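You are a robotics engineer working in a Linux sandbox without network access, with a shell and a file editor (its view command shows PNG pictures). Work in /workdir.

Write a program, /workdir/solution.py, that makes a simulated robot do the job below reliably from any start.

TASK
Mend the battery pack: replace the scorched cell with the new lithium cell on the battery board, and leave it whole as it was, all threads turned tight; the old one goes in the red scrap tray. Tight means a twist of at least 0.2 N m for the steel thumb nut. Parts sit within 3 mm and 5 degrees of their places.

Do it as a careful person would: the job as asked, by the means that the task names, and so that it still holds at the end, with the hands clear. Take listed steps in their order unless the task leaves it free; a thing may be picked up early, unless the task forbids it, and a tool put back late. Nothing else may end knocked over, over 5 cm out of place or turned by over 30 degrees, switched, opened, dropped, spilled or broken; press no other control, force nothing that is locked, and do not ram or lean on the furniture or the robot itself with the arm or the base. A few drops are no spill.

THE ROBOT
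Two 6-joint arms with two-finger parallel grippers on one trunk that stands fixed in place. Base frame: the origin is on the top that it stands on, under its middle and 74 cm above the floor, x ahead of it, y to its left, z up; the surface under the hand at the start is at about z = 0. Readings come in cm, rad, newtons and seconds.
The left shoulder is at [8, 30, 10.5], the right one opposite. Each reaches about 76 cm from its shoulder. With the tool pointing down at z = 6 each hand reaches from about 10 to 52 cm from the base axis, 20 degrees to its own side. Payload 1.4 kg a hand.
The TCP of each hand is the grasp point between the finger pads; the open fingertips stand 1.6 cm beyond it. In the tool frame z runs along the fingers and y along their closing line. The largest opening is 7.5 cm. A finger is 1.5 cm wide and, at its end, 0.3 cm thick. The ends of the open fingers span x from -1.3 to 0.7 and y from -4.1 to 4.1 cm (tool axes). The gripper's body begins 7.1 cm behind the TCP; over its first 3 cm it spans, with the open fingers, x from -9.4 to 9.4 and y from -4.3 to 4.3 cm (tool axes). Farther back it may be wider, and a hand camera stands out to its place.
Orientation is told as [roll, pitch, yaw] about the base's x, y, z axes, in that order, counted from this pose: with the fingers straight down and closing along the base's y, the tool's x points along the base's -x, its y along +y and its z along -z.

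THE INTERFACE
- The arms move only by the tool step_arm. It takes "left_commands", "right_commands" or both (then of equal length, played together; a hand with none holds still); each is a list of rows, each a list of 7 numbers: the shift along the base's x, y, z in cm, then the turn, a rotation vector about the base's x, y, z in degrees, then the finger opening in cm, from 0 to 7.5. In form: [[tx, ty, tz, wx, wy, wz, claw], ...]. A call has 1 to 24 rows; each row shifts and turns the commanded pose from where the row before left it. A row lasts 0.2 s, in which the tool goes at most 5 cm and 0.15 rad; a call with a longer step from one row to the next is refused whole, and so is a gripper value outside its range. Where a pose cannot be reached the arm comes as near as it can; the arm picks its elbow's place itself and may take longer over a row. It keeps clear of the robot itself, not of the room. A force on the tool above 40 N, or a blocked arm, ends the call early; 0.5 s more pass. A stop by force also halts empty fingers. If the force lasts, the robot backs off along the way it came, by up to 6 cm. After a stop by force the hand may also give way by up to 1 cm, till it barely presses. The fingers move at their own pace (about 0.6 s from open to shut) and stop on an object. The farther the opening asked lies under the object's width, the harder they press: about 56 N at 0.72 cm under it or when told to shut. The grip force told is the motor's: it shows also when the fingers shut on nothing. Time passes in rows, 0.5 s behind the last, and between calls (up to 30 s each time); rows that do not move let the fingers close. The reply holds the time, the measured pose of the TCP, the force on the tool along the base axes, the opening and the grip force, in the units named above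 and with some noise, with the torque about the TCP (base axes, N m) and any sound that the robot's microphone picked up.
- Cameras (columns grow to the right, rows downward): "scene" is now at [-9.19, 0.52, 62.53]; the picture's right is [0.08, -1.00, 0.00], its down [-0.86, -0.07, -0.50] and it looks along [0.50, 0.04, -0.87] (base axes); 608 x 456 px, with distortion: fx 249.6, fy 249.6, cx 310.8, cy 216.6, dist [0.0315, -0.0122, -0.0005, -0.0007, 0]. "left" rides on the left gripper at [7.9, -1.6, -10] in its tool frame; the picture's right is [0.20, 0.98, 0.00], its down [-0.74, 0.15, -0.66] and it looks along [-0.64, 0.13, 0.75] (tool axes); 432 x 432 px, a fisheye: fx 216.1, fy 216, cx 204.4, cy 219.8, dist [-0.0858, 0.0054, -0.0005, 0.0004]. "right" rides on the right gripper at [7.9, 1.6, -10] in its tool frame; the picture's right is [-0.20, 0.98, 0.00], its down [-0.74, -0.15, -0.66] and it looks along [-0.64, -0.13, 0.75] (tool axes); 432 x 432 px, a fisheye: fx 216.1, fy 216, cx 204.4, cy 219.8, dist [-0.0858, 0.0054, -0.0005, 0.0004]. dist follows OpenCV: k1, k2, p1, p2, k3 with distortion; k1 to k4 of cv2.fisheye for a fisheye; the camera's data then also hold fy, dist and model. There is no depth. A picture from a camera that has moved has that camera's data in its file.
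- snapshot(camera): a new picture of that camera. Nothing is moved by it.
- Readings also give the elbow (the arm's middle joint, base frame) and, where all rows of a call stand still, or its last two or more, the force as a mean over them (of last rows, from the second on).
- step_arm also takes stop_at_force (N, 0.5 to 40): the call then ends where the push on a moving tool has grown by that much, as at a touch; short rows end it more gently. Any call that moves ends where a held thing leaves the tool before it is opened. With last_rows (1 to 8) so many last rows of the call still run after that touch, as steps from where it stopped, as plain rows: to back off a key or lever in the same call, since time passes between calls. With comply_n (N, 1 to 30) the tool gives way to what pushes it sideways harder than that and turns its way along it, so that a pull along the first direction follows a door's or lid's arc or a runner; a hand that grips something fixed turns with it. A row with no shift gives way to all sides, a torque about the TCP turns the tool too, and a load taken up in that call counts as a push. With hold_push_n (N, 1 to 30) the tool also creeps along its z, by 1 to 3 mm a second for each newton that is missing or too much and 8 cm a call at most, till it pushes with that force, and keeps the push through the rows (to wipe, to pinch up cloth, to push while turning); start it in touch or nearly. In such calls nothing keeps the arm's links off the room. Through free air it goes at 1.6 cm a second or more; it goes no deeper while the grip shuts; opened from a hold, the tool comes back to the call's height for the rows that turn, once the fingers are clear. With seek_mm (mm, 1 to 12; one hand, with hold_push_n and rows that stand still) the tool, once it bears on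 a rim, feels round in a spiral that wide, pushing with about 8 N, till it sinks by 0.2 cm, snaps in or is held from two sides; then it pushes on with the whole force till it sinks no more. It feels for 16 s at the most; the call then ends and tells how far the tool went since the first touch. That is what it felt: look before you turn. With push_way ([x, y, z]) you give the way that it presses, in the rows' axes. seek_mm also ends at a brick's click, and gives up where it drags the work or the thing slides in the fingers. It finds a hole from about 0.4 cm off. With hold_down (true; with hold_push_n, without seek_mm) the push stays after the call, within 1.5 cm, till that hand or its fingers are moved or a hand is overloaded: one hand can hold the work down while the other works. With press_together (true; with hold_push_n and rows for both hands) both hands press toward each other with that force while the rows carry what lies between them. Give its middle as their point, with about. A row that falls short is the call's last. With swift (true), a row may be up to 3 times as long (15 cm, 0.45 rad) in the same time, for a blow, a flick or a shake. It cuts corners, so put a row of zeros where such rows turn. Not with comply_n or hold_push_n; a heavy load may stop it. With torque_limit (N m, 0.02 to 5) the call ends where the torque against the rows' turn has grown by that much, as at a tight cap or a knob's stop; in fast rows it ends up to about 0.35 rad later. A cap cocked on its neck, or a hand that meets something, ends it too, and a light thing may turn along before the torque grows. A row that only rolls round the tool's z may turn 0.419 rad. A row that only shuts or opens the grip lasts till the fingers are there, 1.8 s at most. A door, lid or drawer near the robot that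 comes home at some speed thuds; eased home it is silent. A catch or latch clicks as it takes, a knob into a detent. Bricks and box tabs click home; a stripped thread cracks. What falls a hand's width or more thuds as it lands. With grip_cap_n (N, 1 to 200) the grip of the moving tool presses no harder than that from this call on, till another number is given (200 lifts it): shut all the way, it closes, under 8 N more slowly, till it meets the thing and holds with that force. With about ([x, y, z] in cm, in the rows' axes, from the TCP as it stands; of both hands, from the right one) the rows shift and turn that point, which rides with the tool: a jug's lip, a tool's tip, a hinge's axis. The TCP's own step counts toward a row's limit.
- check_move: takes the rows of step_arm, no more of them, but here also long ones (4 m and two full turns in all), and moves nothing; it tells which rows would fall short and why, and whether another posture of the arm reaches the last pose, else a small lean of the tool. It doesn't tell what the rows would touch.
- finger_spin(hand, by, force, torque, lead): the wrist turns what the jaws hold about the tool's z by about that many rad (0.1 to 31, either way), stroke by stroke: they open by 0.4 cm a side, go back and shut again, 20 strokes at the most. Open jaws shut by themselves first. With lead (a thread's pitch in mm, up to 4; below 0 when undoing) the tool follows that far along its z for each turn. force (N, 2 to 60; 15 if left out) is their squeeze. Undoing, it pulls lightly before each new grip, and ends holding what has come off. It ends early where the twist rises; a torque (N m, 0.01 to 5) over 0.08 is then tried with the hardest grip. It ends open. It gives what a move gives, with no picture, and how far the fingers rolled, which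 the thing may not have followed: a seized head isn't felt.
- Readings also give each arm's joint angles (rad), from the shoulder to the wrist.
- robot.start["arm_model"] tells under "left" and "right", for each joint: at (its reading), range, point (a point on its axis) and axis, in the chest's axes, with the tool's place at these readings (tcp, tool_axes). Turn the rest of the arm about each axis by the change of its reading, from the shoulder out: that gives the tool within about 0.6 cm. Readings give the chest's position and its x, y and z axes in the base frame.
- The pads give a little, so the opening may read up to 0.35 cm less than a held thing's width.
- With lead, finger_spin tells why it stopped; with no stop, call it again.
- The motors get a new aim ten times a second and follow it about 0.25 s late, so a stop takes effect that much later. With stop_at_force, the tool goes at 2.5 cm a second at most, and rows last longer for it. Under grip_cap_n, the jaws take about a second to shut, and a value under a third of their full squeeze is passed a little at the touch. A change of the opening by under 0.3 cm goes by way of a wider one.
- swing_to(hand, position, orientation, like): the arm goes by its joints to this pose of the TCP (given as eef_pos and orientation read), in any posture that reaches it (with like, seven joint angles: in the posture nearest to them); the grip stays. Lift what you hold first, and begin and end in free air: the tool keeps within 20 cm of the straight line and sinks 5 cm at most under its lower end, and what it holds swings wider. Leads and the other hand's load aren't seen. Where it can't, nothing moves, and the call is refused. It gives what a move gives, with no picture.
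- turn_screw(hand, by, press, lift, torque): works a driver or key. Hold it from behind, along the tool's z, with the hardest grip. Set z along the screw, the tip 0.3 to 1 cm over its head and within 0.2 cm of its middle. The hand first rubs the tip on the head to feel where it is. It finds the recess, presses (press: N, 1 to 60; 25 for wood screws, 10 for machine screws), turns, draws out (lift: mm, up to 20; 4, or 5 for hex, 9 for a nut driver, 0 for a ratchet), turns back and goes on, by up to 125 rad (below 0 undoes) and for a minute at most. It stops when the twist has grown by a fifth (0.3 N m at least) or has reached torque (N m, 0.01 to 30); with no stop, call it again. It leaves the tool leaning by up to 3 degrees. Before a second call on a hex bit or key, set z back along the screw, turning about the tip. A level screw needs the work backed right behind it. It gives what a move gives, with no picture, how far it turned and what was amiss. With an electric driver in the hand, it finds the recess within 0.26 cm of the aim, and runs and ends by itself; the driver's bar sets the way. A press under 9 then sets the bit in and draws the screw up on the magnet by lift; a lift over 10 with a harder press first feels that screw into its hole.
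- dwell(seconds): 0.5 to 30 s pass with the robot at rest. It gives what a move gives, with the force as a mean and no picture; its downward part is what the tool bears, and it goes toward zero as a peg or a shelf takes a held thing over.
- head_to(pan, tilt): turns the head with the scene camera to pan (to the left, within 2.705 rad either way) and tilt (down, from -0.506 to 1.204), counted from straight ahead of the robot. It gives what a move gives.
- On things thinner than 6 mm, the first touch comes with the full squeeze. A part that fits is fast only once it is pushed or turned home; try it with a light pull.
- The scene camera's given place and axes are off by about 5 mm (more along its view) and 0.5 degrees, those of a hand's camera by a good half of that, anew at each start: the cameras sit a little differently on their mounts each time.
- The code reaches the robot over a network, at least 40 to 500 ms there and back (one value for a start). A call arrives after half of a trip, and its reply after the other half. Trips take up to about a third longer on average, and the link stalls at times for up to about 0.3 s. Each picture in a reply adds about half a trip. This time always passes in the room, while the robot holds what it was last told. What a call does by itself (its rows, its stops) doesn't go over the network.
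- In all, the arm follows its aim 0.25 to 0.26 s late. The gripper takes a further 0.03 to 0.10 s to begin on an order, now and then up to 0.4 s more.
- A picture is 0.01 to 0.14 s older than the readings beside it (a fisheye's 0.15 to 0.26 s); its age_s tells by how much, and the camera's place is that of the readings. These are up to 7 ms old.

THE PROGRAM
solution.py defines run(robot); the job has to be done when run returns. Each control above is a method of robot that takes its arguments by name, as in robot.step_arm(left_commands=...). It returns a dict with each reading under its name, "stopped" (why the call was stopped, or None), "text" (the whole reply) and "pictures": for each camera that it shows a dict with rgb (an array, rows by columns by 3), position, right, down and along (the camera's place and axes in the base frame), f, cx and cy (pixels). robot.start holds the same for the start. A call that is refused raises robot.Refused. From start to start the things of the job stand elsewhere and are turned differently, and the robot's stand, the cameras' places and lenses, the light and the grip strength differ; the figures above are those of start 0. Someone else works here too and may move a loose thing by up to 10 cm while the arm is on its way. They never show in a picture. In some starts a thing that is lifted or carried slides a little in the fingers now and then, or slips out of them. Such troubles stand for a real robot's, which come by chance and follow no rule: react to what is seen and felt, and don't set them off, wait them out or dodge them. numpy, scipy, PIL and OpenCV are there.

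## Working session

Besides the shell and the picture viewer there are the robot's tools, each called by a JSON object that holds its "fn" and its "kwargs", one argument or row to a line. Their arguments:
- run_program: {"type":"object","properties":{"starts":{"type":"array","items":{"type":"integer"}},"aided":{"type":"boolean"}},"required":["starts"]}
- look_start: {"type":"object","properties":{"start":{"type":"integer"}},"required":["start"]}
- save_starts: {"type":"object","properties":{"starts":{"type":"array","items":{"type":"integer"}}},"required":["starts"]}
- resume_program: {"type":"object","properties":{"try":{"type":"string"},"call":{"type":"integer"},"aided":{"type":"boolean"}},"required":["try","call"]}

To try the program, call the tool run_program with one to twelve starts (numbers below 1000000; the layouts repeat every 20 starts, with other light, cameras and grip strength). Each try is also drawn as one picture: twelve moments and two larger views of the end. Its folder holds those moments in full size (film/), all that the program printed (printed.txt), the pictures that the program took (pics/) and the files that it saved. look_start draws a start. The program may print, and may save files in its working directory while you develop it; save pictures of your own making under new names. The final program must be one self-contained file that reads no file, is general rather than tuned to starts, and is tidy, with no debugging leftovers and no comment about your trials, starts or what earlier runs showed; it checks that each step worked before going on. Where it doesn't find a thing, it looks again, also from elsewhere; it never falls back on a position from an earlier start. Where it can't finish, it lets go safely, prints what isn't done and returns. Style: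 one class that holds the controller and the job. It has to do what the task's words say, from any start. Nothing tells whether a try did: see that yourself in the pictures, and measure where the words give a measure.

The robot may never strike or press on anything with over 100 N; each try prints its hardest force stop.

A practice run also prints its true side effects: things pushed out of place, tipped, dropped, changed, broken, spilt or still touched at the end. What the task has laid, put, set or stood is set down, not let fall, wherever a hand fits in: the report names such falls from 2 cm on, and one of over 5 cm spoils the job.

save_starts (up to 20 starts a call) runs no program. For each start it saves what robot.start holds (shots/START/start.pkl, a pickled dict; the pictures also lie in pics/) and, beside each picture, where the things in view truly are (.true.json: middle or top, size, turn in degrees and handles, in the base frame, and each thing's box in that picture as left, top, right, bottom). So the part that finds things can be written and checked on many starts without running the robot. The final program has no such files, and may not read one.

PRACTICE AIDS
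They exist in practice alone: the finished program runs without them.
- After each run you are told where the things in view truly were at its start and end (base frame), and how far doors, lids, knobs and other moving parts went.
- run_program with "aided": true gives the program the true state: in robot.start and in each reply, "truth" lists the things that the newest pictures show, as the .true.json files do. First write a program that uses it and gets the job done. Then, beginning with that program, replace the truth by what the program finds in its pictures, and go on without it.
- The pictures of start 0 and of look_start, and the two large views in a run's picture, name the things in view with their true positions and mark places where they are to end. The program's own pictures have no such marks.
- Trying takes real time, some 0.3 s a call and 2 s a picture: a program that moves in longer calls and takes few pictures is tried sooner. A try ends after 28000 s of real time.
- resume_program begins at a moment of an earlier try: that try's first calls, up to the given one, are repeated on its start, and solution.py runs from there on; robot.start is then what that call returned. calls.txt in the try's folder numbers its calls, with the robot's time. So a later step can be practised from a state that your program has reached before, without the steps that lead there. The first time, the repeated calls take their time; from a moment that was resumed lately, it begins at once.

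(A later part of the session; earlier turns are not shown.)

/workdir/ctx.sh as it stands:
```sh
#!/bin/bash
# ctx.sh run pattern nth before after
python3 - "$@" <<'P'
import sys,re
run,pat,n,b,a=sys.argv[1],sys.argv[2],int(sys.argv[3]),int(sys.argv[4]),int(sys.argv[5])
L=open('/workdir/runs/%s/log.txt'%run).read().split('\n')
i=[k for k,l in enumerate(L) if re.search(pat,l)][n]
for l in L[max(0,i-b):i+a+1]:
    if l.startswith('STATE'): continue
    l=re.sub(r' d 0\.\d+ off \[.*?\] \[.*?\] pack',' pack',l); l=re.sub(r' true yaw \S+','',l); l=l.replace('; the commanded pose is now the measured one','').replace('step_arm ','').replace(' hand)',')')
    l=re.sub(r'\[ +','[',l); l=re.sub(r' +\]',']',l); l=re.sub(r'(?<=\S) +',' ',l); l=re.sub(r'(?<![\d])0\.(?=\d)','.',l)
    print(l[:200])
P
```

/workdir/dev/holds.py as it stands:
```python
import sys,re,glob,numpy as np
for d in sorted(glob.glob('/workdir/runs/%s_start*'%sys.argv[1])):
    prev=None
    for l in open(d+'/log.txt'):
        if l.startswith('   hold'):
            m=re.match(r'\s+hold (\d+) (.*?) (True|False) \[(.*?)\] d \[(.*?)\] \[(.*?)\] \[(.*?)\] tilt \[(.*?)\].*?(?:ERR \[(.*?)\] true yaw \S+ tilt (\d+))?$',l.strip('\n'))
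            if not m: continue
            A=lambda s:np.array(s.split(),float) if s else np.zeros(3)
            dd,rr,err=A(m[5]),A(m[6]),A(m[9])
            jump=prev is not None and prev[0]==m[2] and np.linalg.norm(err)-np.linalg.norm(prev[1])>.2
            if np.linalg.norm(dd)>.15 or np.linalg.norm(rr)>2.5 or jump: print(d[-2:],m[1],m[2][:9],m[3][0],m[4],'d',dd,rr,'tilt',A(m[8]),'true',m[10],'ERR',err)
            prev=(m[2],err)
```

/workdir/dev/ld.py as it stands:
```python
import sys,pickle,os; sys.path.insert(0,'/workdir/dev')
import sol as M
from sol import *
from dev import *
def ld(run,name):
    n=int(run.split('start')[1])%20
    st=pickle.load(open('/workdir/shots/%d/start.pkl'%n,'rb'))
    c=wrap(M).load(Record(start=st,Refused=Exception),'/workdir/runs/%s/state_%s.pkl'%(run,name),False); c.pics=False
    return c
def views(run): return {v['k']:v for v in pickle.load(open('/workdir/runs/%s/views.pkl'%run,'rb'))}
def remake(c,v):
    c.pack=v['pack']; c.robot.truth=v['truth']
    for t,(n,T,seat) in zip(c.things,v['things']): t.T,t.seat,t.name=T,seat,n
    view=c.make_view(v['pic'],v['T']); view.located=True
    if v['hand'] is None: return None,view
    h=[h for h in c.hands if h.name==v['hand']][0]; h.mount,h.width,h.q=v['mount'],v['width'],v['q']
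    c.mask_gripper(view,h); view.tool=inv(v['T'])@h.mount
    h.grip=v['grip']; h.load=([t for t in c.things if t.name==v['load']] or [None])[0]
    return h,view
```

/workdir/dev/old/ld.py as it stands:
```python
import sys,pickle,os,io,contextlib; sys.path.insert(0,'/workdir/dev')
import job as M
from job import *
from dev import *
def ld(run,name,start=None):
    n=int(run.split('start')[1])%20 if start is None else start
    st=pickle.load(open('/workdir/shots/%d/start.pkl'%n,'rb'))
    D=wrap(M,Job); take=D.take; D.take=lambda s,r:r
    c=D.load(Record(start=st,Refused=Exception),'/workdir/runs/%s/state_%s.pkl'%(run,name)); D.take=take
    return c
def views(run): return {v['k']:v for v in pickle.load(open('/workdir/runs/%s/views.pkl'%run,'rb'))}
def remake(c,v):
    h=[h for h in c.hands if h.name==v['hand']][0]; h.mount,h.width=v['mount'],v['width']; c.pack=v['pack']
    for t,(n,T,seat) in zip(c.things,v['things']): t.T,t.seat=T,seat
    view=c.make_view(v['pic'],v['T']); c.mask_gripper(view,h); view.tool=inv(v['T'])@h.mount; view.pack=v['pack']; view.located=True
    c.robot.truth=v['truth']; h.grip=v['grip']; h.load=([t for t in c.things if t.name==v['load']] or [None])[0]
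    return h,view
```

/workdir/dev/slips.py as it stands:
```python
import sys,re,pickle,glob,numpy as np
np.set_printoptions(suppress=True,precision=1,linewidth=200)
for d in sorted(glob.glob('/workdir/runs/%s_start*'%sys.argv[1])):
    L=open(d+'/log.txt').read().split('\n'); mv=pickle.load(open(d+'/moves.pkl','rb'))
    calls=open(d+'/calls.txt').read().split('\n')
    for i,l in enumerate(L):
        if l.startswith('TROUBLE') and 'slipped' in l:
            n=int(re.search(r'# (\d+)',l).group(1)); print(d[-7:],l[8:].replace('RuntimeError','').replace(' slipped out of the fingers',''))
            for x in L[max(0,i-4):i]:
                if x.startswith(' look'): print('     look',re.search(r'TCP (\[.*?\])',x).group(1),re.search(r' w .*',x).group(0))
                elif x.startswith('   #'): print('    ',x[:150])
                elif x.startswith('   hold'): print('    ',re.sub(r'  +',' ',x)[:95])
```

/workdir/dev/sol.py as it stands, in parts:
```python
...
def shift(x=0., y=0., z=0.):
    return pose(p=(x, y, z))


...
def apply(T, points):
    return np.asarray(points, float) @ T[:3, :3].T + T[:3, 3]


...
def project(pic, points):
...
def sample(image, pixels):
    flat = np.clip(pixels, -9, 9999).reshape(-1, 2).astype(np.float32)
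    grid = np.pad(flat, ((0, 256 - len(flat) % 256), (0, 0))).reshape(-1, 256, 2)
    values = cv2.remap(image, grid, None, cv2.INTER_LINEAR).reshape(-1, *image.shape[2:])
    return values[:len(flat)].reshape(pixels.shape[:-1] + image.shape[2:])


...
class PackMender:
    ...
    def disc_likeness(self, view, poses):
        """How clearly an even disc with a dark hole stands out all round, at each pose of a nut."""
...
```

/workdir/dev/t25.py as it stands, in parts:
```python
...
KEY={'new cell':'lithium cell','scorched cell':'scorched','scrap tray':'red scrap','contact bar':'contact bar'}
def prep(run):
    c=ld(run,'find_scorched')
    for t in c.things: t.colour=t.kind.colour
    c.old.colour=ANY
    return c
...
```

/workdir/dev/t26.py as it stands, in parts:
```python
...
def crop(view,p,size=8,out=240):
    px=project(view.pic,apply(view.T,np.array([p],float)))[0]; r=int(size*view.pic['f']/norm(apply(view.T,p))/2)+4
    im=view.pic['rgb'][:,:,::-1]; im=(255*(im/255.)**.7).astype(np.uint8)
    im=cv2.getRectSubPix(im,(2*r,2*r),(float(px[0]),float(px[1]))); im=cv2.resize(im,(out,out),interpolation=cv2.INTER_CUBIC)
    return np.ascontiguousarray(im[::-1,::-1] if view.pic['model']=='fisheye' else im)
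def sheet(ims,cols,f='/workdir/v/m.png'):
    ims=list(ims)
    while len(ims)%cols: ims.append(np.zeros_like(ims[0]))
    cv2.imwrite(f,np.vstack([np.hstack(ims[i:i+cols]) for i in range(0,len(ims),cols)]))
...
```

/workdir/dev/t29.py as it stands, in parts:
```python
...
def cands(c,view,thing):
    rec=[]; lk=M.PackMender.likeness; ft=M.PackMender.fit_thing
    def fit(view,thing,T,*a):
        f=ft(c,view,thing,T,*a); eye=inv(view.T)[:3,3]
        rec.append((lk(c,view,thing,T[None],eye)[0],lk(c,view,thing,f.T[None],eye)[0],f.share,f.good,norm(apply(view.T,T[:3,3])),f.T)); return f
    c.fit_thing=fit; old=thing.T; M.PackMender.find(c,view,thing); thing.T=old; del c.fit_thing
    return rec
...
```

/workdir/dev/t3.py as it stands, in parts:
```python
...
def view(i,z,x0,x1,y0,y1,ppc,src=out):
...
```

```bash
cd /workdir/dev; sed -i 's/^    for t in c.things: t.colour=t.kind.colour$/    for t in c.things: t.colour=t.kind.colour/' t25.py; cat > t34.py <<'P'
from t26 import *
from t29 import cands
LOG[0]=open(os.devnull,'w'); ims=[]
def truth(v,key,near):
    return min([np.array(x['centre'])-v['H'] for x in v['truth'] if key in x['name']],key=lambda p:norm(p[:2]-near))
for n,k,p,name,sz in ((32,102,(4.6,-31.4),'right nut',7),(32,107,(4.6,-31.4),'right nut',7),(36,149,(10.9,7.8),'left nut',25),(37,131,(2,-21.5),'right nut',7),(21,-1,(0,21),'scorched cell',16),(21,-3,(0,21),'scorched cell',16)):
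    run='026_start%d'%n; c=prep(run); V=views(run)
    if k<0: k=[kk for kk,v in V.items() if kk>60 and any('scorched' in x['name'] and x['centre'][2]<3 for x in v['truth']) and v['hand']!='right'][-k-1]
    v=V[k]; h,view=remake(c,v); t=[t for t in c.things if t.name==name][0]; p=truth(v,KEY.get(name,'nut'),np.array(p)); ims.append(crop(view,p,sz,240))
    if t.kind is NUT:
        px=project(view.pic,apply(view.T,p+arc(.8,.7,0,8)[:,:3])); l=np.log((sample(view.rgb,px)+6)/100)
        print(np.median(np.c_[l[:,1],l[:,0]-l[:,1],l[:,2]-l[:,1]],0),sample(view.free,px).mean(),c.disc_likeness(view,shift(*p)[None]))
    print(n,k,name,p,[(np.round(r[:4],2),r[5][:3,3]) for r in cands(c,view,t)][:3])
sheet(ims,6)
P
python3 t34.py | sed 's/array//g; s/  */ /g'; cd ..; ./ctx.sh 026_start21 TROUBLE 0 48 0 | cut -c1-150 | head -24;  ./ctx.sh 026_start23 TROUBLE 2 22 0 | cut -c1-150 | head -12
```

```text
[-0.56 0.21 -0.16] 1.0 [0.72]
32 102 right nut [ 4.7 -31.4 1.7] []
[-0.6 0.21 -0.16] 1.0 [0.71]
32 107 right nut [ 4.7 -31.4 1.7] [(([ 0.34, 0.26, 0.34, 19. ]), ([ 22.97, -16.5 , 0.7 ]))]
[ 0.25 0.19 -0.11] 1.0 [0.91]
36 149 left nut [10.9 7.8 1.7] [(([ 1. , 1. , 0.86, 48. ]), ([11.08, 7.59, 1.7 ])), (([ 0.43, 0.19, 0.39, 22. ]), ([ 1.23, 2.99, 10.4 ])), (([ 0.42, 0. , 0.27, 12. ]), ([-19.58, 37.45, 0.7 ]))]
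[-0.23 0.18 -0.12] 1.0 [0.6]
37 131 right nut [ 2.3 -21.6 1.7] [(([ 0.57, 0.5 , 0.43, 20. ]), ([ 2.28, -21.57, 1.7 ])), (([ 0.49, 0.26, 0.66, 37. ]), ([23.57, 9.12, 0.7 ])), (([ 0.46, 0.43, 0.68, 25. ]), ([23.14, -3.81, 0.7 ]))]
21 71 scorched cell [ 0. 20.7 2.3] [(([ 0.65, 0.41, 0.26, 12. ]), ([ 0.95, 19.08, 2.3 ])), (([ 0.64, 0.5 , 0.24, 18. ]), ([ 0.41, 21.27, 2.3 ])), (([ 0.58, 0.48, 0.34, 31. ]), ([-3.24, 22.22, 4.7 ]))]
21 75 scorched cell [ 0. 20.7 2.3] [(([ 0.77, 0.54, 0.51, 35. ]), ([-2.75, 20.07, 4.65])), (([ 0.77, 0.75, 0.25, 18. ]), ([ 0.12, 20.85, 2.3 ])), (([ 0.66, 0.32, 0.43, 20. ]), ([-2.48, 22.09, 2.3 ]))]
STEP take_off_contactbar # 251 t 462.6
 look 50 r 402 .89 323/370 pack [-1.69 .38] 13.7 TCP [-1.04 -.04 14.14] tilt [2.7 -13.6] yaw 103.4 w 5.01 # 256 t 471.6
 look 51 r 406 .92 328/364 pack [-1.7 .4] 13.7 TCP [-1.63 -.1 12.24] tilt [3.4 -13.4] yaw 104.0 w 5.01 # 258 t 473.1
   trim [.01 -.01 -.06] -> [.01 -.01 -.06 0.] in 0
 look 52 r 338 .9 268/307 pack [-1.62 .39] 13.6 TCP [-1.51 -.03 10.58] tilt [3.9 -13.8] yaw 104.0 w 2.55 # 261 t 476.3
 look 53 r 188 .96 108/115 pack [-1.64 .39] 13.9 TCP [-1.61 -.13 12.56] tilt [4. -13.5] yaw 104.1 w 2.55 # 263 t 478.7
 look 54 r 195 .97 115/119 pack [-1.67 .38] 13.8 TCP [-1.68 -.14 14.47] tilt [4. -13.3] yaw 104.0 w 2.55 # 265 t 480.4
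   hold 55 contact bar True [(146, .78), (141, .75)] d [0. 0. 0.] [0. 0. 0.] [-1.8 .26 13.09] tilt [.1 .5] yaw 13.7 ERR [0. .16 -.01] tilt 1
 look 56 r 119 .78 28/30 nopack pack [-1.67 .38] 13.8 TCP [-7.82 -16.93 4.68] tilt [.5 -14.2] yaw 90.1 w 2.55 # 269 t 485.1
   hold 57 contact bar True [(143, .76), (140, .75)] d [0. 0. 0.] [0. 0. 0.] [-7.84 -16.5 3.3] tilt [.1 .1] yaw -.3 ERR [-.04 -0. -0.] tilt 0
 look 58 r 150 .72 53/79 pack [-1.62 .37] 14.1 TCP [-7.93 -16.9 6.71] tilt [1.5 -15.] yaw 90.3 w 4.67 # 273 t 490.8
   find 59 contact bar True [(168, .71)] [-7.74 -16.66 1.5] tilt [-0. 0.] yaw .3 ERR [-.04 .04 -0.] tilt 0
STEP scrap # 273 t 490.8
 look 60 l 353 .79 206/299 pack [-1.7 .34] 13.7 TCP [-1.7 -.04 14.23] tilt [-5.8 21.5] yaw -75.9 w 4.16 # 279 t 500.2
 look 61 l 313 .78 196/285 pack [-1.71 .38] 13.7 TCP [-1.9 .04 11.2] tilt [-4.9 21.4] yaw -76.8 w 4.16 # 281 t 501.7
   trim [.17 .07 -.31] -> [.02 -.08 0. 0.] in 3
 look 62 l 249 .83 143/193 pack [-1.69 .36] 13.7 TCP [-1.61 .1 8.45] tilt [-5.8 21.2] yaw -76.5 w 1.74 # 287 t 507.9
 look 63 l 280 .82 166/226 pack [-1.7 .37] 13.8 TCP [-1.65 .2 10.07] tilt [-5.5 20.6] yaw -76.4 w 1.72 # 289 t 510.4
 look 64 l 355 .8 208/295 pack [-1.7 .36] 13.7 TCP [-1.54 .25 18.73] tilt [-6.1 20.6] yaw -76.2 w 1.72 # 291 t 512.8
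   hold 65 scorched cell True [(23, .42), (38, .67)] d [.17 .04 .03] [-.6 3.5 .2] [-1.32 -.47 15.63] tilt [-0. -4.1] yaw 14.1 ERR [-.12 .13 1.43] tilt
 look 66 l 267 .74 144/235 pack [-1.77 .3] 13.5 TCP [-.18 23.9 19.25] tilt [-24.8 6.8] yaw -15.3 w 1.72 # 295 t 517.1
   hold 67 scorched cell True [(34, .6), (36, .63)] d [0. 0. 0.] [0. 0. 0.] [.79 23.61 16.23] tilt [-.7 .3] yaw 75.0 ERR [-.31 .01 1.43] tilt 3
   find 68 scrap tray True [(102, .67), (9, .06), (10, .07), (47, .31)] [.76 24.01 2.4] tilt [0. -0.] yaw -179.7 ERR [-.24 .01 -0.] tilt 0
 look 69 l 185 .81 97/140 pack [-1.58 .41] 14.5 TCP [-.27 24.14 9.75] tilt [-24.1 6.5] yaw -15.0 w 1.72 # 298 t 520.5
 look 124 r 133 .93 16/17 nopack pack [-.15 .2] .7 TCP [-.58 -31.37 4.7] tilt [-14.4 .2] yaw .1 w 5.05 # 376 t 615.4
   find 125 contact bar True [(173, .73)] [-.11 -31.39 1.5] tilt [-0. 0.] yaw 90.0 ERR [-.01 .01 0.] tilt 0
   trim [-.06 .17 -.05] -> [.01 .07 -.07 0.] in 2
 look 126 r 116 .91 8/9 nopack pack [-.15 .2] .7 TCP [-.65 -31.4 2.85] tilt [-14.3 .1] yaw -.1 w 2.56 # 381 t 621.0
 look 127 r 191 .92 53/57 pack [-.15 .22] .7 TCP [-.65 -31.42 14.41] tilt [-14.4 .4] yaw -.3 w 2.56 # 384 t 625.8
   hold 128 contact bar True [(151, .8), (151, .8)] d [0. 0. 0.] [0. 0. 0.] [-.13 -31.41 13.07] tilt [-.2 .3] yaw 89.7 ERR [-.03 -.01 .07] tilt 0
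 look 129 r 145 .95 14/15 nopack pack [-.15 .22] .7 TCP [-.57 -31.45 4.71] tilt [-14.1 .1] yaw -.4 w 2.56 # 388 t 629.8
   hold 130 contact bar True [(154, .82), (149, .79)] d [0. 0. 0.] [0. 0. 0.] [-.06 -31.44 3.36] tilt [.1 -.1] yaw 89.7 ERR [-.06 .06 -.04] tilt 0
 look 131 r 166 .97 33/34 nopack pack [-.15 .22] .7 TCP [-.47 -30.87 6.5] tilt [-14.3 -1.3] yaw .3 w 4.64 # 392 t 635.7
   find 132 contact bar True [(176, .75)] [-.08 -31.42 1.5] tilt [-0. -0.] yaw 90.1 ERR [-.08 -.02 0.] tilt 0
 look 133 r 227 .93 58/64 pack [-.14 .21] .6 TCP [-.86 -31.15 14.12] tilt [-13.5 -.7] yaw .3 w 5.03 # 398 t 639.9
   find 134 contact bar True [(168, .71)] [-.07 -31.39 1.5] tilt [0. -0.] yaw 90.0 ERR [-.07 .01 0.] tilt 0
```

View /workdir/v/m.png

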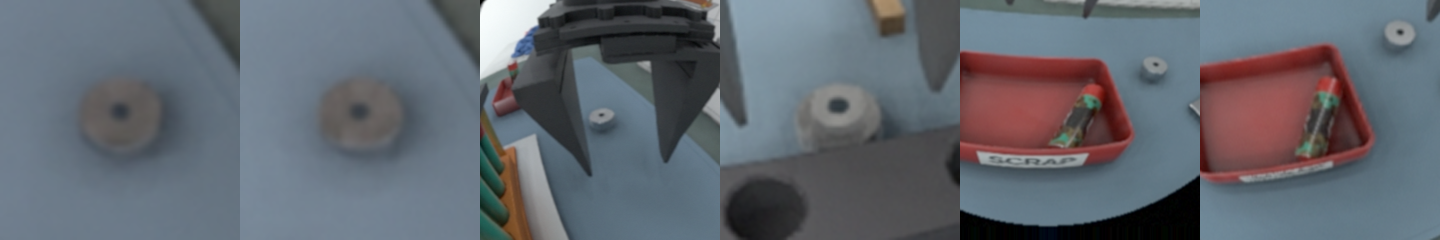

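```bash
cd /workdir; python3 dev/holds.py 026 | cut -c1-150 | sed 's/  */ /g'; python3 dev/slips.py 026 | cut -c1-200;  ./ctx.sh 026_start21 'look 69' 0 0 8 | cut -c1-190
```

```text
21 65 scorched T (23, 0.42), (38, 0.67) d [0.17 0.04 0.03] [-0.6 3.5 0.2] tilt [-0. -4.1] true 2 ERR [-0.12 0.13 1.43]
26 57 contact b T (109, 0.58), (155, 0.82) d [ 0.05 -0.06 0.22] [-0.7 0. 0.2] tilt [-1.6 0. ] true 0 ERR [-0.13 0. 0.12]
26 137 left nut T (13, 0.35), (35, 0.95) d [ 0.04 -0.01 0.17] [-0.2 -3.1 0. ] tilt [-1.5 -2.7] true 7 ERR [-0.11 -0.06 0.09]
26 153 left nut T (25, 0.69), (32, 0.89) d [-0.01 0. -0.08] [-0.2 -2.8 0. ] tilt [-1.4 -2.4] true 7 ERR [-0.17 0.01 0.19]
26 157 left nut T (19, 0.51), (30, 0.81) d [0.03 0. 0.15] [-0. 0.7 0. ] tilt [0.5 0.6] true 4 ERR [-0.13 -0.02 0.25]
26 173 left nut T (6, 0.16), (33, 0.89) d [ 0.02 -0.01 0.22] [-0. -0.5 -0. ] tilt [-0.5 -0.3] true 5 ERR [-0.18 0.02 0.34]
36 26 right nut T (22, 0.63), (23, 0.64) d [0. 0. 0.] [0. 0. 0.] tilt [ 0.5 -0.1] true 3 ERR [ 0.13 0.08 -0.25]
38 57 contact b T (166, 0.88), (166, 0.88) d [0. 0. 0.] [0. 0. 0.] tilt [0.4 0.4] true 1 ERR [ 0.14 0.03 -0.24]
start37 take_off_contactbar ('the contact bar') # 267 t 484.0
     look [ 0.47 -0.31 12.77]  w 2.53 # 261 t 477.1
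     look [ 0.56 -0.26 14.63]  w 2.53 # 263 t 478.8
      hold 55 contact bar True [(153, 0.81), (155, 0.82)] d [0. 0. 0.] [0. 0. 0.] [ 0.59 0.25 13.08]
        #266 step_arm {} | stopped in row 8 (right hand): the held thing left the tool; the commanded pose is now the measured one | heard: thud | w 0.04 g
start37 screw_on_rightnut ('the right nut') # 384 t 630.0
     look [  5.53 -31.26   3.01]  w 2.64 # 378 t 618.7
     look [  5.44 -31.18  14.48]  w 2.57 # 381 t 623.5
      hold 107 right nut True [(26, 0.68), (27, 0.73)] d [0. 0. 0.] [0. 0. 0.] [ 5.82 -31.24 13.17] 
        #383 step_arm {} | stopped in row 17 (right hand): the held thing left the tool; the commanded pose is now the measured one | heard: thud | w 0.0 g
 look 69 l 185 .81 97/140 pack [-1.58 .41] 14.5 TCP [-.27 24.14 9.75] tilt [-24.1 6.5] yaw -15.0 w 1.72 # 298 t 520.5
   hold 70 scorched cell True [(35, .61), (37, .65)] d [0. 0. 0.] [0. 0. 0.] [.65 23.87 6.7] tilt [.3 0.] yaw 75.2 ERR [-.25 .07 1.3] tilt 2
 look 71 l 159 .86 59/82 pack [-1.49 .37] 15.0 TCP [1.5 23.67 11.3] tilt [-28.7 7.4] yaw -14.5 w 3.79 # 302 t 526.1
   find 72 scorched cell False []
   find 74 scorched cell True [(32, .76), (51, .57), (57, .63), (57, .63)] [.97 19.34 2.3] tilt [57.3 -1.6] FLIP yaw 4.1 ERR [.97 -1.36 -0.] tilt 90
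 look 75 l 374 .83 194/265 pack [-1.66 .19] 13.8 TCP [.95 19.36 14.38] tilt [-9.5 5.5] yaw -29.9 w 7.52 # 308 t 532.9
   find 76 scorched cell False [(28, .51), (26, .45), (34, .38)]
 look 77 r 463 .85 252/325 pack [-1.55 .39] 13.5 TCP [-4.29 -3.66 14.09] tilt [-11.1 -2.] yaw 14.6 w 7.51 # 313 t 539.8
   find 78 scorched cell False [(39, .43), (30, .33), (30, .49), (25, .35)]
```

```bash
cd /workdir; ./ctx.sh 026_start26 'STEP screw_on_leftnut' 0 0 42 | cut -c1-170; echo; ./ctx.sh 026_start23 TROUBLE 1 9 0 | cut -c1-150
```

```text
STEP screw_on_leftnut # 526 t 883.5
 look 125 l 194 .83 126/165 pack [-1.19 -.23] -1.4 TCP [-7.87 13.28 14.09] tilt [-2.7 -9.3] yaw 74.8 w 5.08 # 532 t 891.4
   find 126 left nut True [(43, .77)] [-7.64 13.75 1.7] tilt [-0. 0.] yaw .1 ERR [-.04 -.05 -0.] tilt 0
 look 127 l 105 .8 75/101 pack [-1.26 -.25] -1.1 TCP [-7.83 13.5 4.83] tilt [-2.5 -9.6] yaw 75.2 w 5.08 # 534 t 893.2
   find 128 left nut True [(43, .77)] [-7.67 13.73 1.7] tilt [-0. -0.] yaw 1.4 ERR [-.07 -.07 -0.] tilt 0
   trim [-.28 .06 .04] -> [.03 -.05 .02 0.] in 2
 look 129 l 83 .72 54/86 pack [-1.23 -.26] -.9 TCP [-7.81 13.36 2.79] tilt [-2. -9.1] yaw 75.3 w 2.58 # 539 t 898.5
 look 130 l 204 .85 131/166 pack [-1.2 -.29] -1.5 TCP [-7.7 13.25 14.48] tilt [-2.5 -9.] yaw 74.9 w 2.52 # 542 t 903.4
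   hold 131 left nut True [(33, .89), (32, .86)] d [0. 0. 0.] [0. 0. 0.] [-7.58 13.56 13.4] tilt [-.5 .1] yaw 1.0 ERR [-.08 -.24 .1] tilt 1
 look 132 l 327 .89 245/284 pack [-1.18 -.24] -1.4 TCP [-1.45 6.29 14.28] tilt [-4.9 -7.5] yaw 57.1 w 2.52 # 545 t 906.6
   hold 133 left nut True [(31, .84), (31, .84)] d [0. 0. 0.] [0. 0. 0.] [-1.24 6.55 13.19] tilt [-.2 .5] yaw -16.8 ERR [-.14 -.15 .09] tilt 1
 look 134 l 296 .88 219/261 pack [-1.18 -.21] -1.4 TCP [-1.33 6.32 12.52] tilt [-4.6 -8.1] yaw 56.5 w 2.52 # 547 t 908.7
   hold 135 left nut True [(30, .81), (30, .81)] d [0. 0. 0.] [0. 0. 0.] [-1.13 6.59 11.44] tilt [.2 -.1] yaw -17.4 ERR [-.13 -.11 .14] tilt 0
   trim [.11 0. .12] -> [.01 .02 .07 0.] in 3
   press 4 -.02 F [-.5 -.8 7.5] # 552
   stroke True turns 5.46 F [.8 .4 4.2] M [.15 .08 .03] w 2.52 g 32.3 # 554
   press -6 .66 F [-1.8 -.6 -9.2] # 556
 look 136 l 255 .72 171/271 pack [-1.26 -.09] .3 TCP [-1.02 6.49 14.25] tilt [-4.7 -8.] yaw 56.7 w 2.56 # 560 t 931.8
   hold 137 left nut True [(13, .35), (35, .95)] d [.04 -.01 .17] [-.2 -3.1 0.] [-.81 6.74 12.99] tilt [-1.5 -2.7] yaw -17.2 ERR [-.11 -.06 .09] tilt 7
 look 138 l 240 .69 166/275 pack [-1.27 .05] .3 TCP [-1.53 6.8 12.9] tilt [-3.3 -5.5] yaw 56.3 w 2.56 # 562 t 933.9
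   hold 139 left nut True [(32, .89), (32, .89)] d [0. 0. 0.] [0. 0. 0.] [-1.36 6.98 11.63] tilt [-0. -.2] yaw -17.5 ERR [-.16 -.02 .13] tilt 4
   trim [.04 -.12 -.08] -> [-0. -0. -.09 0.] in 1
   press 4 -.11 F [.1 -.1 6.3] # 565
   stroke True turns 5.47 F [2.1 5.5 6.7] M [-.04 -.03 .07] w 2.56 g 32.7 # 566
   press -6 1.53 F [-.7 1.5 -.9] # 568
 look 140 l 251 .69 171/286 pack [-1.26 .05] .4 TCP [-1.41 6.81 14.39] tilt [-3. -5.2] yaw 56.8 w 2.56 # 572 t 953.9
   hold 141 left nut True [(28, .78), (32, .89)] d [0. 0. 0.] [0. 0. 0.] [-1.24 6.99 13.11] tilt [.2 .2] yaw -17.0 ERR [-.14 -.01 .11] tilt 6
 look 142 l 235 .69 161/267 pack [-1.27 .11] .3 TCP [-1.49 6.84 12.84] tilt [-3. -5.2] yaw 56.9 w 2.56 # 574 t 956.0
   hold 143 left nut True [(29, .81), (31, .86)] d [0. 0. 0.] [0. 0. 0.] [-1.32 7.02 11.56] tilt [.2 .2] yaw -17.0 ERR [-.12 .02 .16] tilt 6
   trim [.03 .04 -.01] -> [.03 .04 -.01 0.] in 0
   press 4 -.05 F [0. -.1 7.1] # 576
   stroke True turns 5.47 F [2.4 4.9 9.6] M [-.15 -.07 .06] w 2.56 g 31.7 # 577
   press -6 1.46 F [.2 -.1 -1.9] # 579
 look 144 l 251 .68 170/290 pack [-1.26 .07] .3 TCP [-1.31 6.7 14.55] tilt [-3.8 -5.4] yaw 56.9 w 2.56 # 583 t 975.0
   hold 145 left nut True [(29, .78), (33, .89)] d [0. 0. 0.] [0. 0. 0.] [-1.13 6.89 13.28] tilt [-.6 -.1] yaw -17.0 ERR [-.13 -.01 .18] tilt 7
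 look 146 l 238 .7 164/267 pack [-1.26 .11] .3 TCP [-1.47 6.81 12.94] tilt [-3. -5.6] yaw 57.0 w 2.56 # 585 t 977.1
   hold 147 left nut True [(29, .78), (32, .86)] d [0. 0. 0.] [0. 0. 0.] [-1.3 7. 11.66] tilt [.1 -.2] yaw -16.9 ERR [-.2 0. .16] tilt 7
   trim [.03 -.18 -.11] -> [-.01 -.01 -.08 0.] in 4
   press 4 -.25 F [-.3 -.7 5.8] # 591
   stroke True turns 5.47 F [-2. 3.9 5.] M [-.05 -.02 .02] w 2.56 g 32.4 # 592
   press -6 1.19 F [0. .3 -1.5] # 594
 look 148 l 251 .67 170/291 pack [-1.25 .09] .2 TCP [-1.58 6.79 14.43] tilt [-3.3 -5.] yaw 56.7 w 2.56 # 598 t 1000.5
   hold 149 left nut True [(30, .83), (29, .81)] d [0. 0. 0.] [0. 0. 0.] [-1.4 6.97 13.15] tilt [-.1 .3] yaw -17.2 ERR [-.2 -.03 .15] tilt 7

   find 95 contact bar False [(77, .33), (76, .32), (78, .33), (70, .3)]
 look 96 r 461 .86 257/319 pack [-.04 .31] .6 TCP [-4.04 -4.23 14.15] tilt [-10.5 -2.6] yaw 14.8 w 7.53 # 322 t 551.6
   find 97 contact bar True [(133, .66), (58, .25), (58, .25), (57, .24)] [.1 -31.29 1.5] tilt [0. 0.] yaw 89.4 ERR [-.1 .01 0.] tilt 0
 look 98 r 135 .88 0/0 nopack pack [-.04 .31] .6 TCP [.23 -31.4 14.19] tilt [-9.8 5.7] yaw -30.3 w 7.53 # 326 t 558.2
   find 99 contact bar True [(179, .76)] [.12 -31.27 1.5] tilt [0. -0.] yaw 89.5 ERR [-.08 .03 0.] tilt 0
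 look 100 r 218 .91 56/62 pack [-.16 .22] .7 TCP [-.55 -31.13 14.2] tilt [-13.7 -.2] yaw -.5 w 4.98 # 332 t 562.2
   find 101 contact bar True [(162, .69)] [.13 -31.22 1.5] tilt [0. 0.] yaw 89.3 ERR [-.07 .08 -0.] tilt 0
 look 102 r 136 .95 14/15 nopack pack [-.16 .22] .7 TCP [-.42 -31.26 4.81] tilt [-14.2 .2] yaw -.5 w 4.98 # 334 t 564.6
   find 103 contact bar False []
TROUBLE insert_contactbar RuntimeError('the contact bar is not where it was') # 334 t 564.6
```

```bash
cd /workdir; cat > dev/drift.py <<'P'
import sys,re,glob
for d in sorted(glob.glob('/workdir/runs/%s_start*'%sys.argv[1])):
    out=[];cur='';pulls=[];last=None
    for l in open(d+'/log.txt'):
        m=re.search(r'pack \[(.*?)\] (\S+) TCP',l)
        if m: cur='%.1f,%.1f,%.0f'%(*map(float,m[1].split()),float(m[2]))
        if l.startswith('STATE') and re.search('nut|newcell|bar',l): out.append(cur)
        if l.startswith('TIGHT'): out.append('('+pre+')')
        if l.startswith('   stroke') and 'g 3' in l: pre=cur
        m=re.match(r'   press -6 (\S+) F \[(.*?)\]',l)
        if m: pulls.append('%s/%s'%(m[1],m[2].split()[2]))
    print(d[-2:],' '.join(out),'|',' '.join(pulls[:5]))
P
python3 dev/drift.py 026; python3 dev/drift.py 024 | sed 's/.*|//' | tr '\n' ' '; ./ctx.sh 026_start21 'STEP take_off_leftnut' 0 0 60 | grep -E 'stroke|look' | cut -c1-130 | head -30
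```

```text
       0.13/-6.7    0.13/-7.4  0.42/-9.2    1.12/-1.2 0.16/-8.2  0.13/-7. 0.15/-6.9    0.08/-5.9 0.13/-7.1  look 28 l 425 .8 266/371 pack [.2 -.09] 1.4 TCP [.92 6.69 13.54] tilt [8.2 5.7] yaw -147.6 w 4.39 # 130 t 244.4
 look 29 l 403 .81 255/350 pack [.21 -.15] 1.6 TCP [.31 6.8 11.65] tilt [8.3 4.7] yaw -148.1 w 4.39 # 133 t 247.7
   stroke True turns .54 F [.4 1.3 -.1] M [-.56 -.25 -.02] w 2.6 g 54.1 # 137
 look 30 l 397 .8 251/346 pack [.03 -.1] 2.7 TCP [.22 6.83 11.72] tilt [8. 4.6] yaw -147.6 w 4.38 # 141 t 264.6
   stroke True turns 1.07 F [.4 -.9 -.1] M [-.09 .05 -.03] w 2.54 g 20.9 # 144
 look 31 l 401 .82 258/346 pack [-.14 -.02] 3.9 TCP [.03 7.15 11.76] tilt [8.3 4.3] yaw -147.6 w 4.37 # 148 t 280.0
   stroke True turns 1.60 F [-.9 -1.1 1.2] M [-.21 -.12 -.01] w 2.62 g 21.3 # 153
 look 32 l 397 .81 256/349 pack [-.38 .04] 5.3 TCP [-.17 7.14 11.8] tilt [8.3 4.2] yaw -147.7 w 4.43 # 157 t 297.3
   stroke True turns 2.14 F [-.4 .1 -.2] M [-.19 -.09 -.03] w 2.58 g 26.8 # 162
 look 33 l 418 .82 281/373 pack [-.52 .1] 6.2 TCP [-.73 7.1 11.82] tilt [8.5 4.] yaw -147.8 w 4.36 # 166 t 314.6
   stroke True turns 2.67 F [-2.7 .2 -.6] M [-.27 -.08 -.03] w 2.59 g 27.1 # 172
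 look 34 l 419 .81 281/377 pack [-.72 .12] 7.6 TCP [-.93 7.15 11.88] tilt [8.7 3.8] yaw -147.7 w 4.43 # 176 t 332.4
   stroke True turns 3.21 F [-1.6 -.9 .2] M [-.24 -.11 -.06] w 2.6 g 25.8 # 183
 look 35 l 411 .79 272/381 pack [-.94 .18] 8.8 TCP [-1.18 7.14 11.93] tilt [8.7 3.7] yaw -147.7 w 4.38 # 187 t 351.2
   stroke True turns 3.74 F [-1.4 .3 -.5] M [-.3 -.11 .01] w 2.62 g 26.9 # 192
 look 36 l 426 .8 291/398 pack [-1.08 .19] 9.8 TCP [-1.63 7.17 11.98] tilt [9.1 3.5] yaw -147.8 w 4.39 # 196 t 368.3
   stroke True turns 4.27 F [-1. .5 1.1] M [-.15 0. -.05] w 2.57 g 25.6 # 201
 look 37 l 432 .8 297/403 pack [-1.15 .2] 10.3 TCP [-1.79 7.17 12.07] tilt [9. 3.3] yaw -147.7 w 4.36 # 205 t 385.1
 look 38 l 433 .79 298/409 pack [-1.15 .2] 10.3 TCP [-2.12 7.12 11.81] tilt [7.9 4.9] yaw -148.2 w 4.36 # 208 t 389.1
   stroke True turns 4.81 F [-.3 -.9 .1] M [.08 .03 -.06] w 2.59 g 21.4 # 212
 look 39 l 430 .79 294/404 pack [-1.26 .24] 11.1 TCP [-2.06 7.21 11.89] tilt [7.8 5.1] yaw -147.5 w 4.42 # 216 t 405.0
   stroke True turns 5.34 F [-.7 .4 .5] M [-.11 -.04 -.03] w 2.56 g 20.7 # 221
 look 40 l 437 .8 302/408 pack [-1.41 .28] 11.9 TCP [-2.23 7.29 11.96] tilt [7.9 4.8] yaw -147.8 w 4.38 # 225 t 422.5
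   stroke True turns 5.74 F [.2 .2 3.5] M [-.15 .02 -.03] w 2.61 g 20.7 # 229
 look 41 l 431 .79 295/408 pack [-1.58 .29] 13.1 TCP [-2.34 7.15 11.97] tilt [7.8 4.8] yaw -147.5 w 4.43 # 232 t 436.6
   stroke True turns 6.28 F [-.7 .4 .4] M [-.01 .03 0.] w 2.55 g 26.2 # 237
 look 42 l 404 .83 325/407 pack [-1.65 .4] 13.7 TCP [-3.63 6.65 12.06] tilt [-5.8 -7.6] yaw 45.9 w 2.55 # 239 t 447.3
 look 43 l 405 .85 316/387 pack [-1.65 .39] 13.7 TCP [-3.44 6.39 14.27] tilt [-6.4 -6.7] yaw 45.9 w 2.55 # 241 t 449.6
 look 44 l 403 .84 314/388 pack [-1.65 .41] 13.7 TCP [-3.41 6.38 14.28] tilt [-6.5 -6.6] yaw 45.9 w 2.55 # 243 t 451.1
 look 46 l 302 .66 242/396 pack [-1.54 .31] 13.5 TCP [5.52 12.44 4.48] tilt [-6.6 5.7] yaw -45.8 w 2.55 # 247 t 457.0Traceback (most recent call last):
  File "/workdir/dev/drift.py", line 8, in <module>
    if l.startswith('TIGHT'): out.append('('+pre+')')
                                             ^^^
NameError: name 'pre' is not defined. Did you mean: 're'?
```

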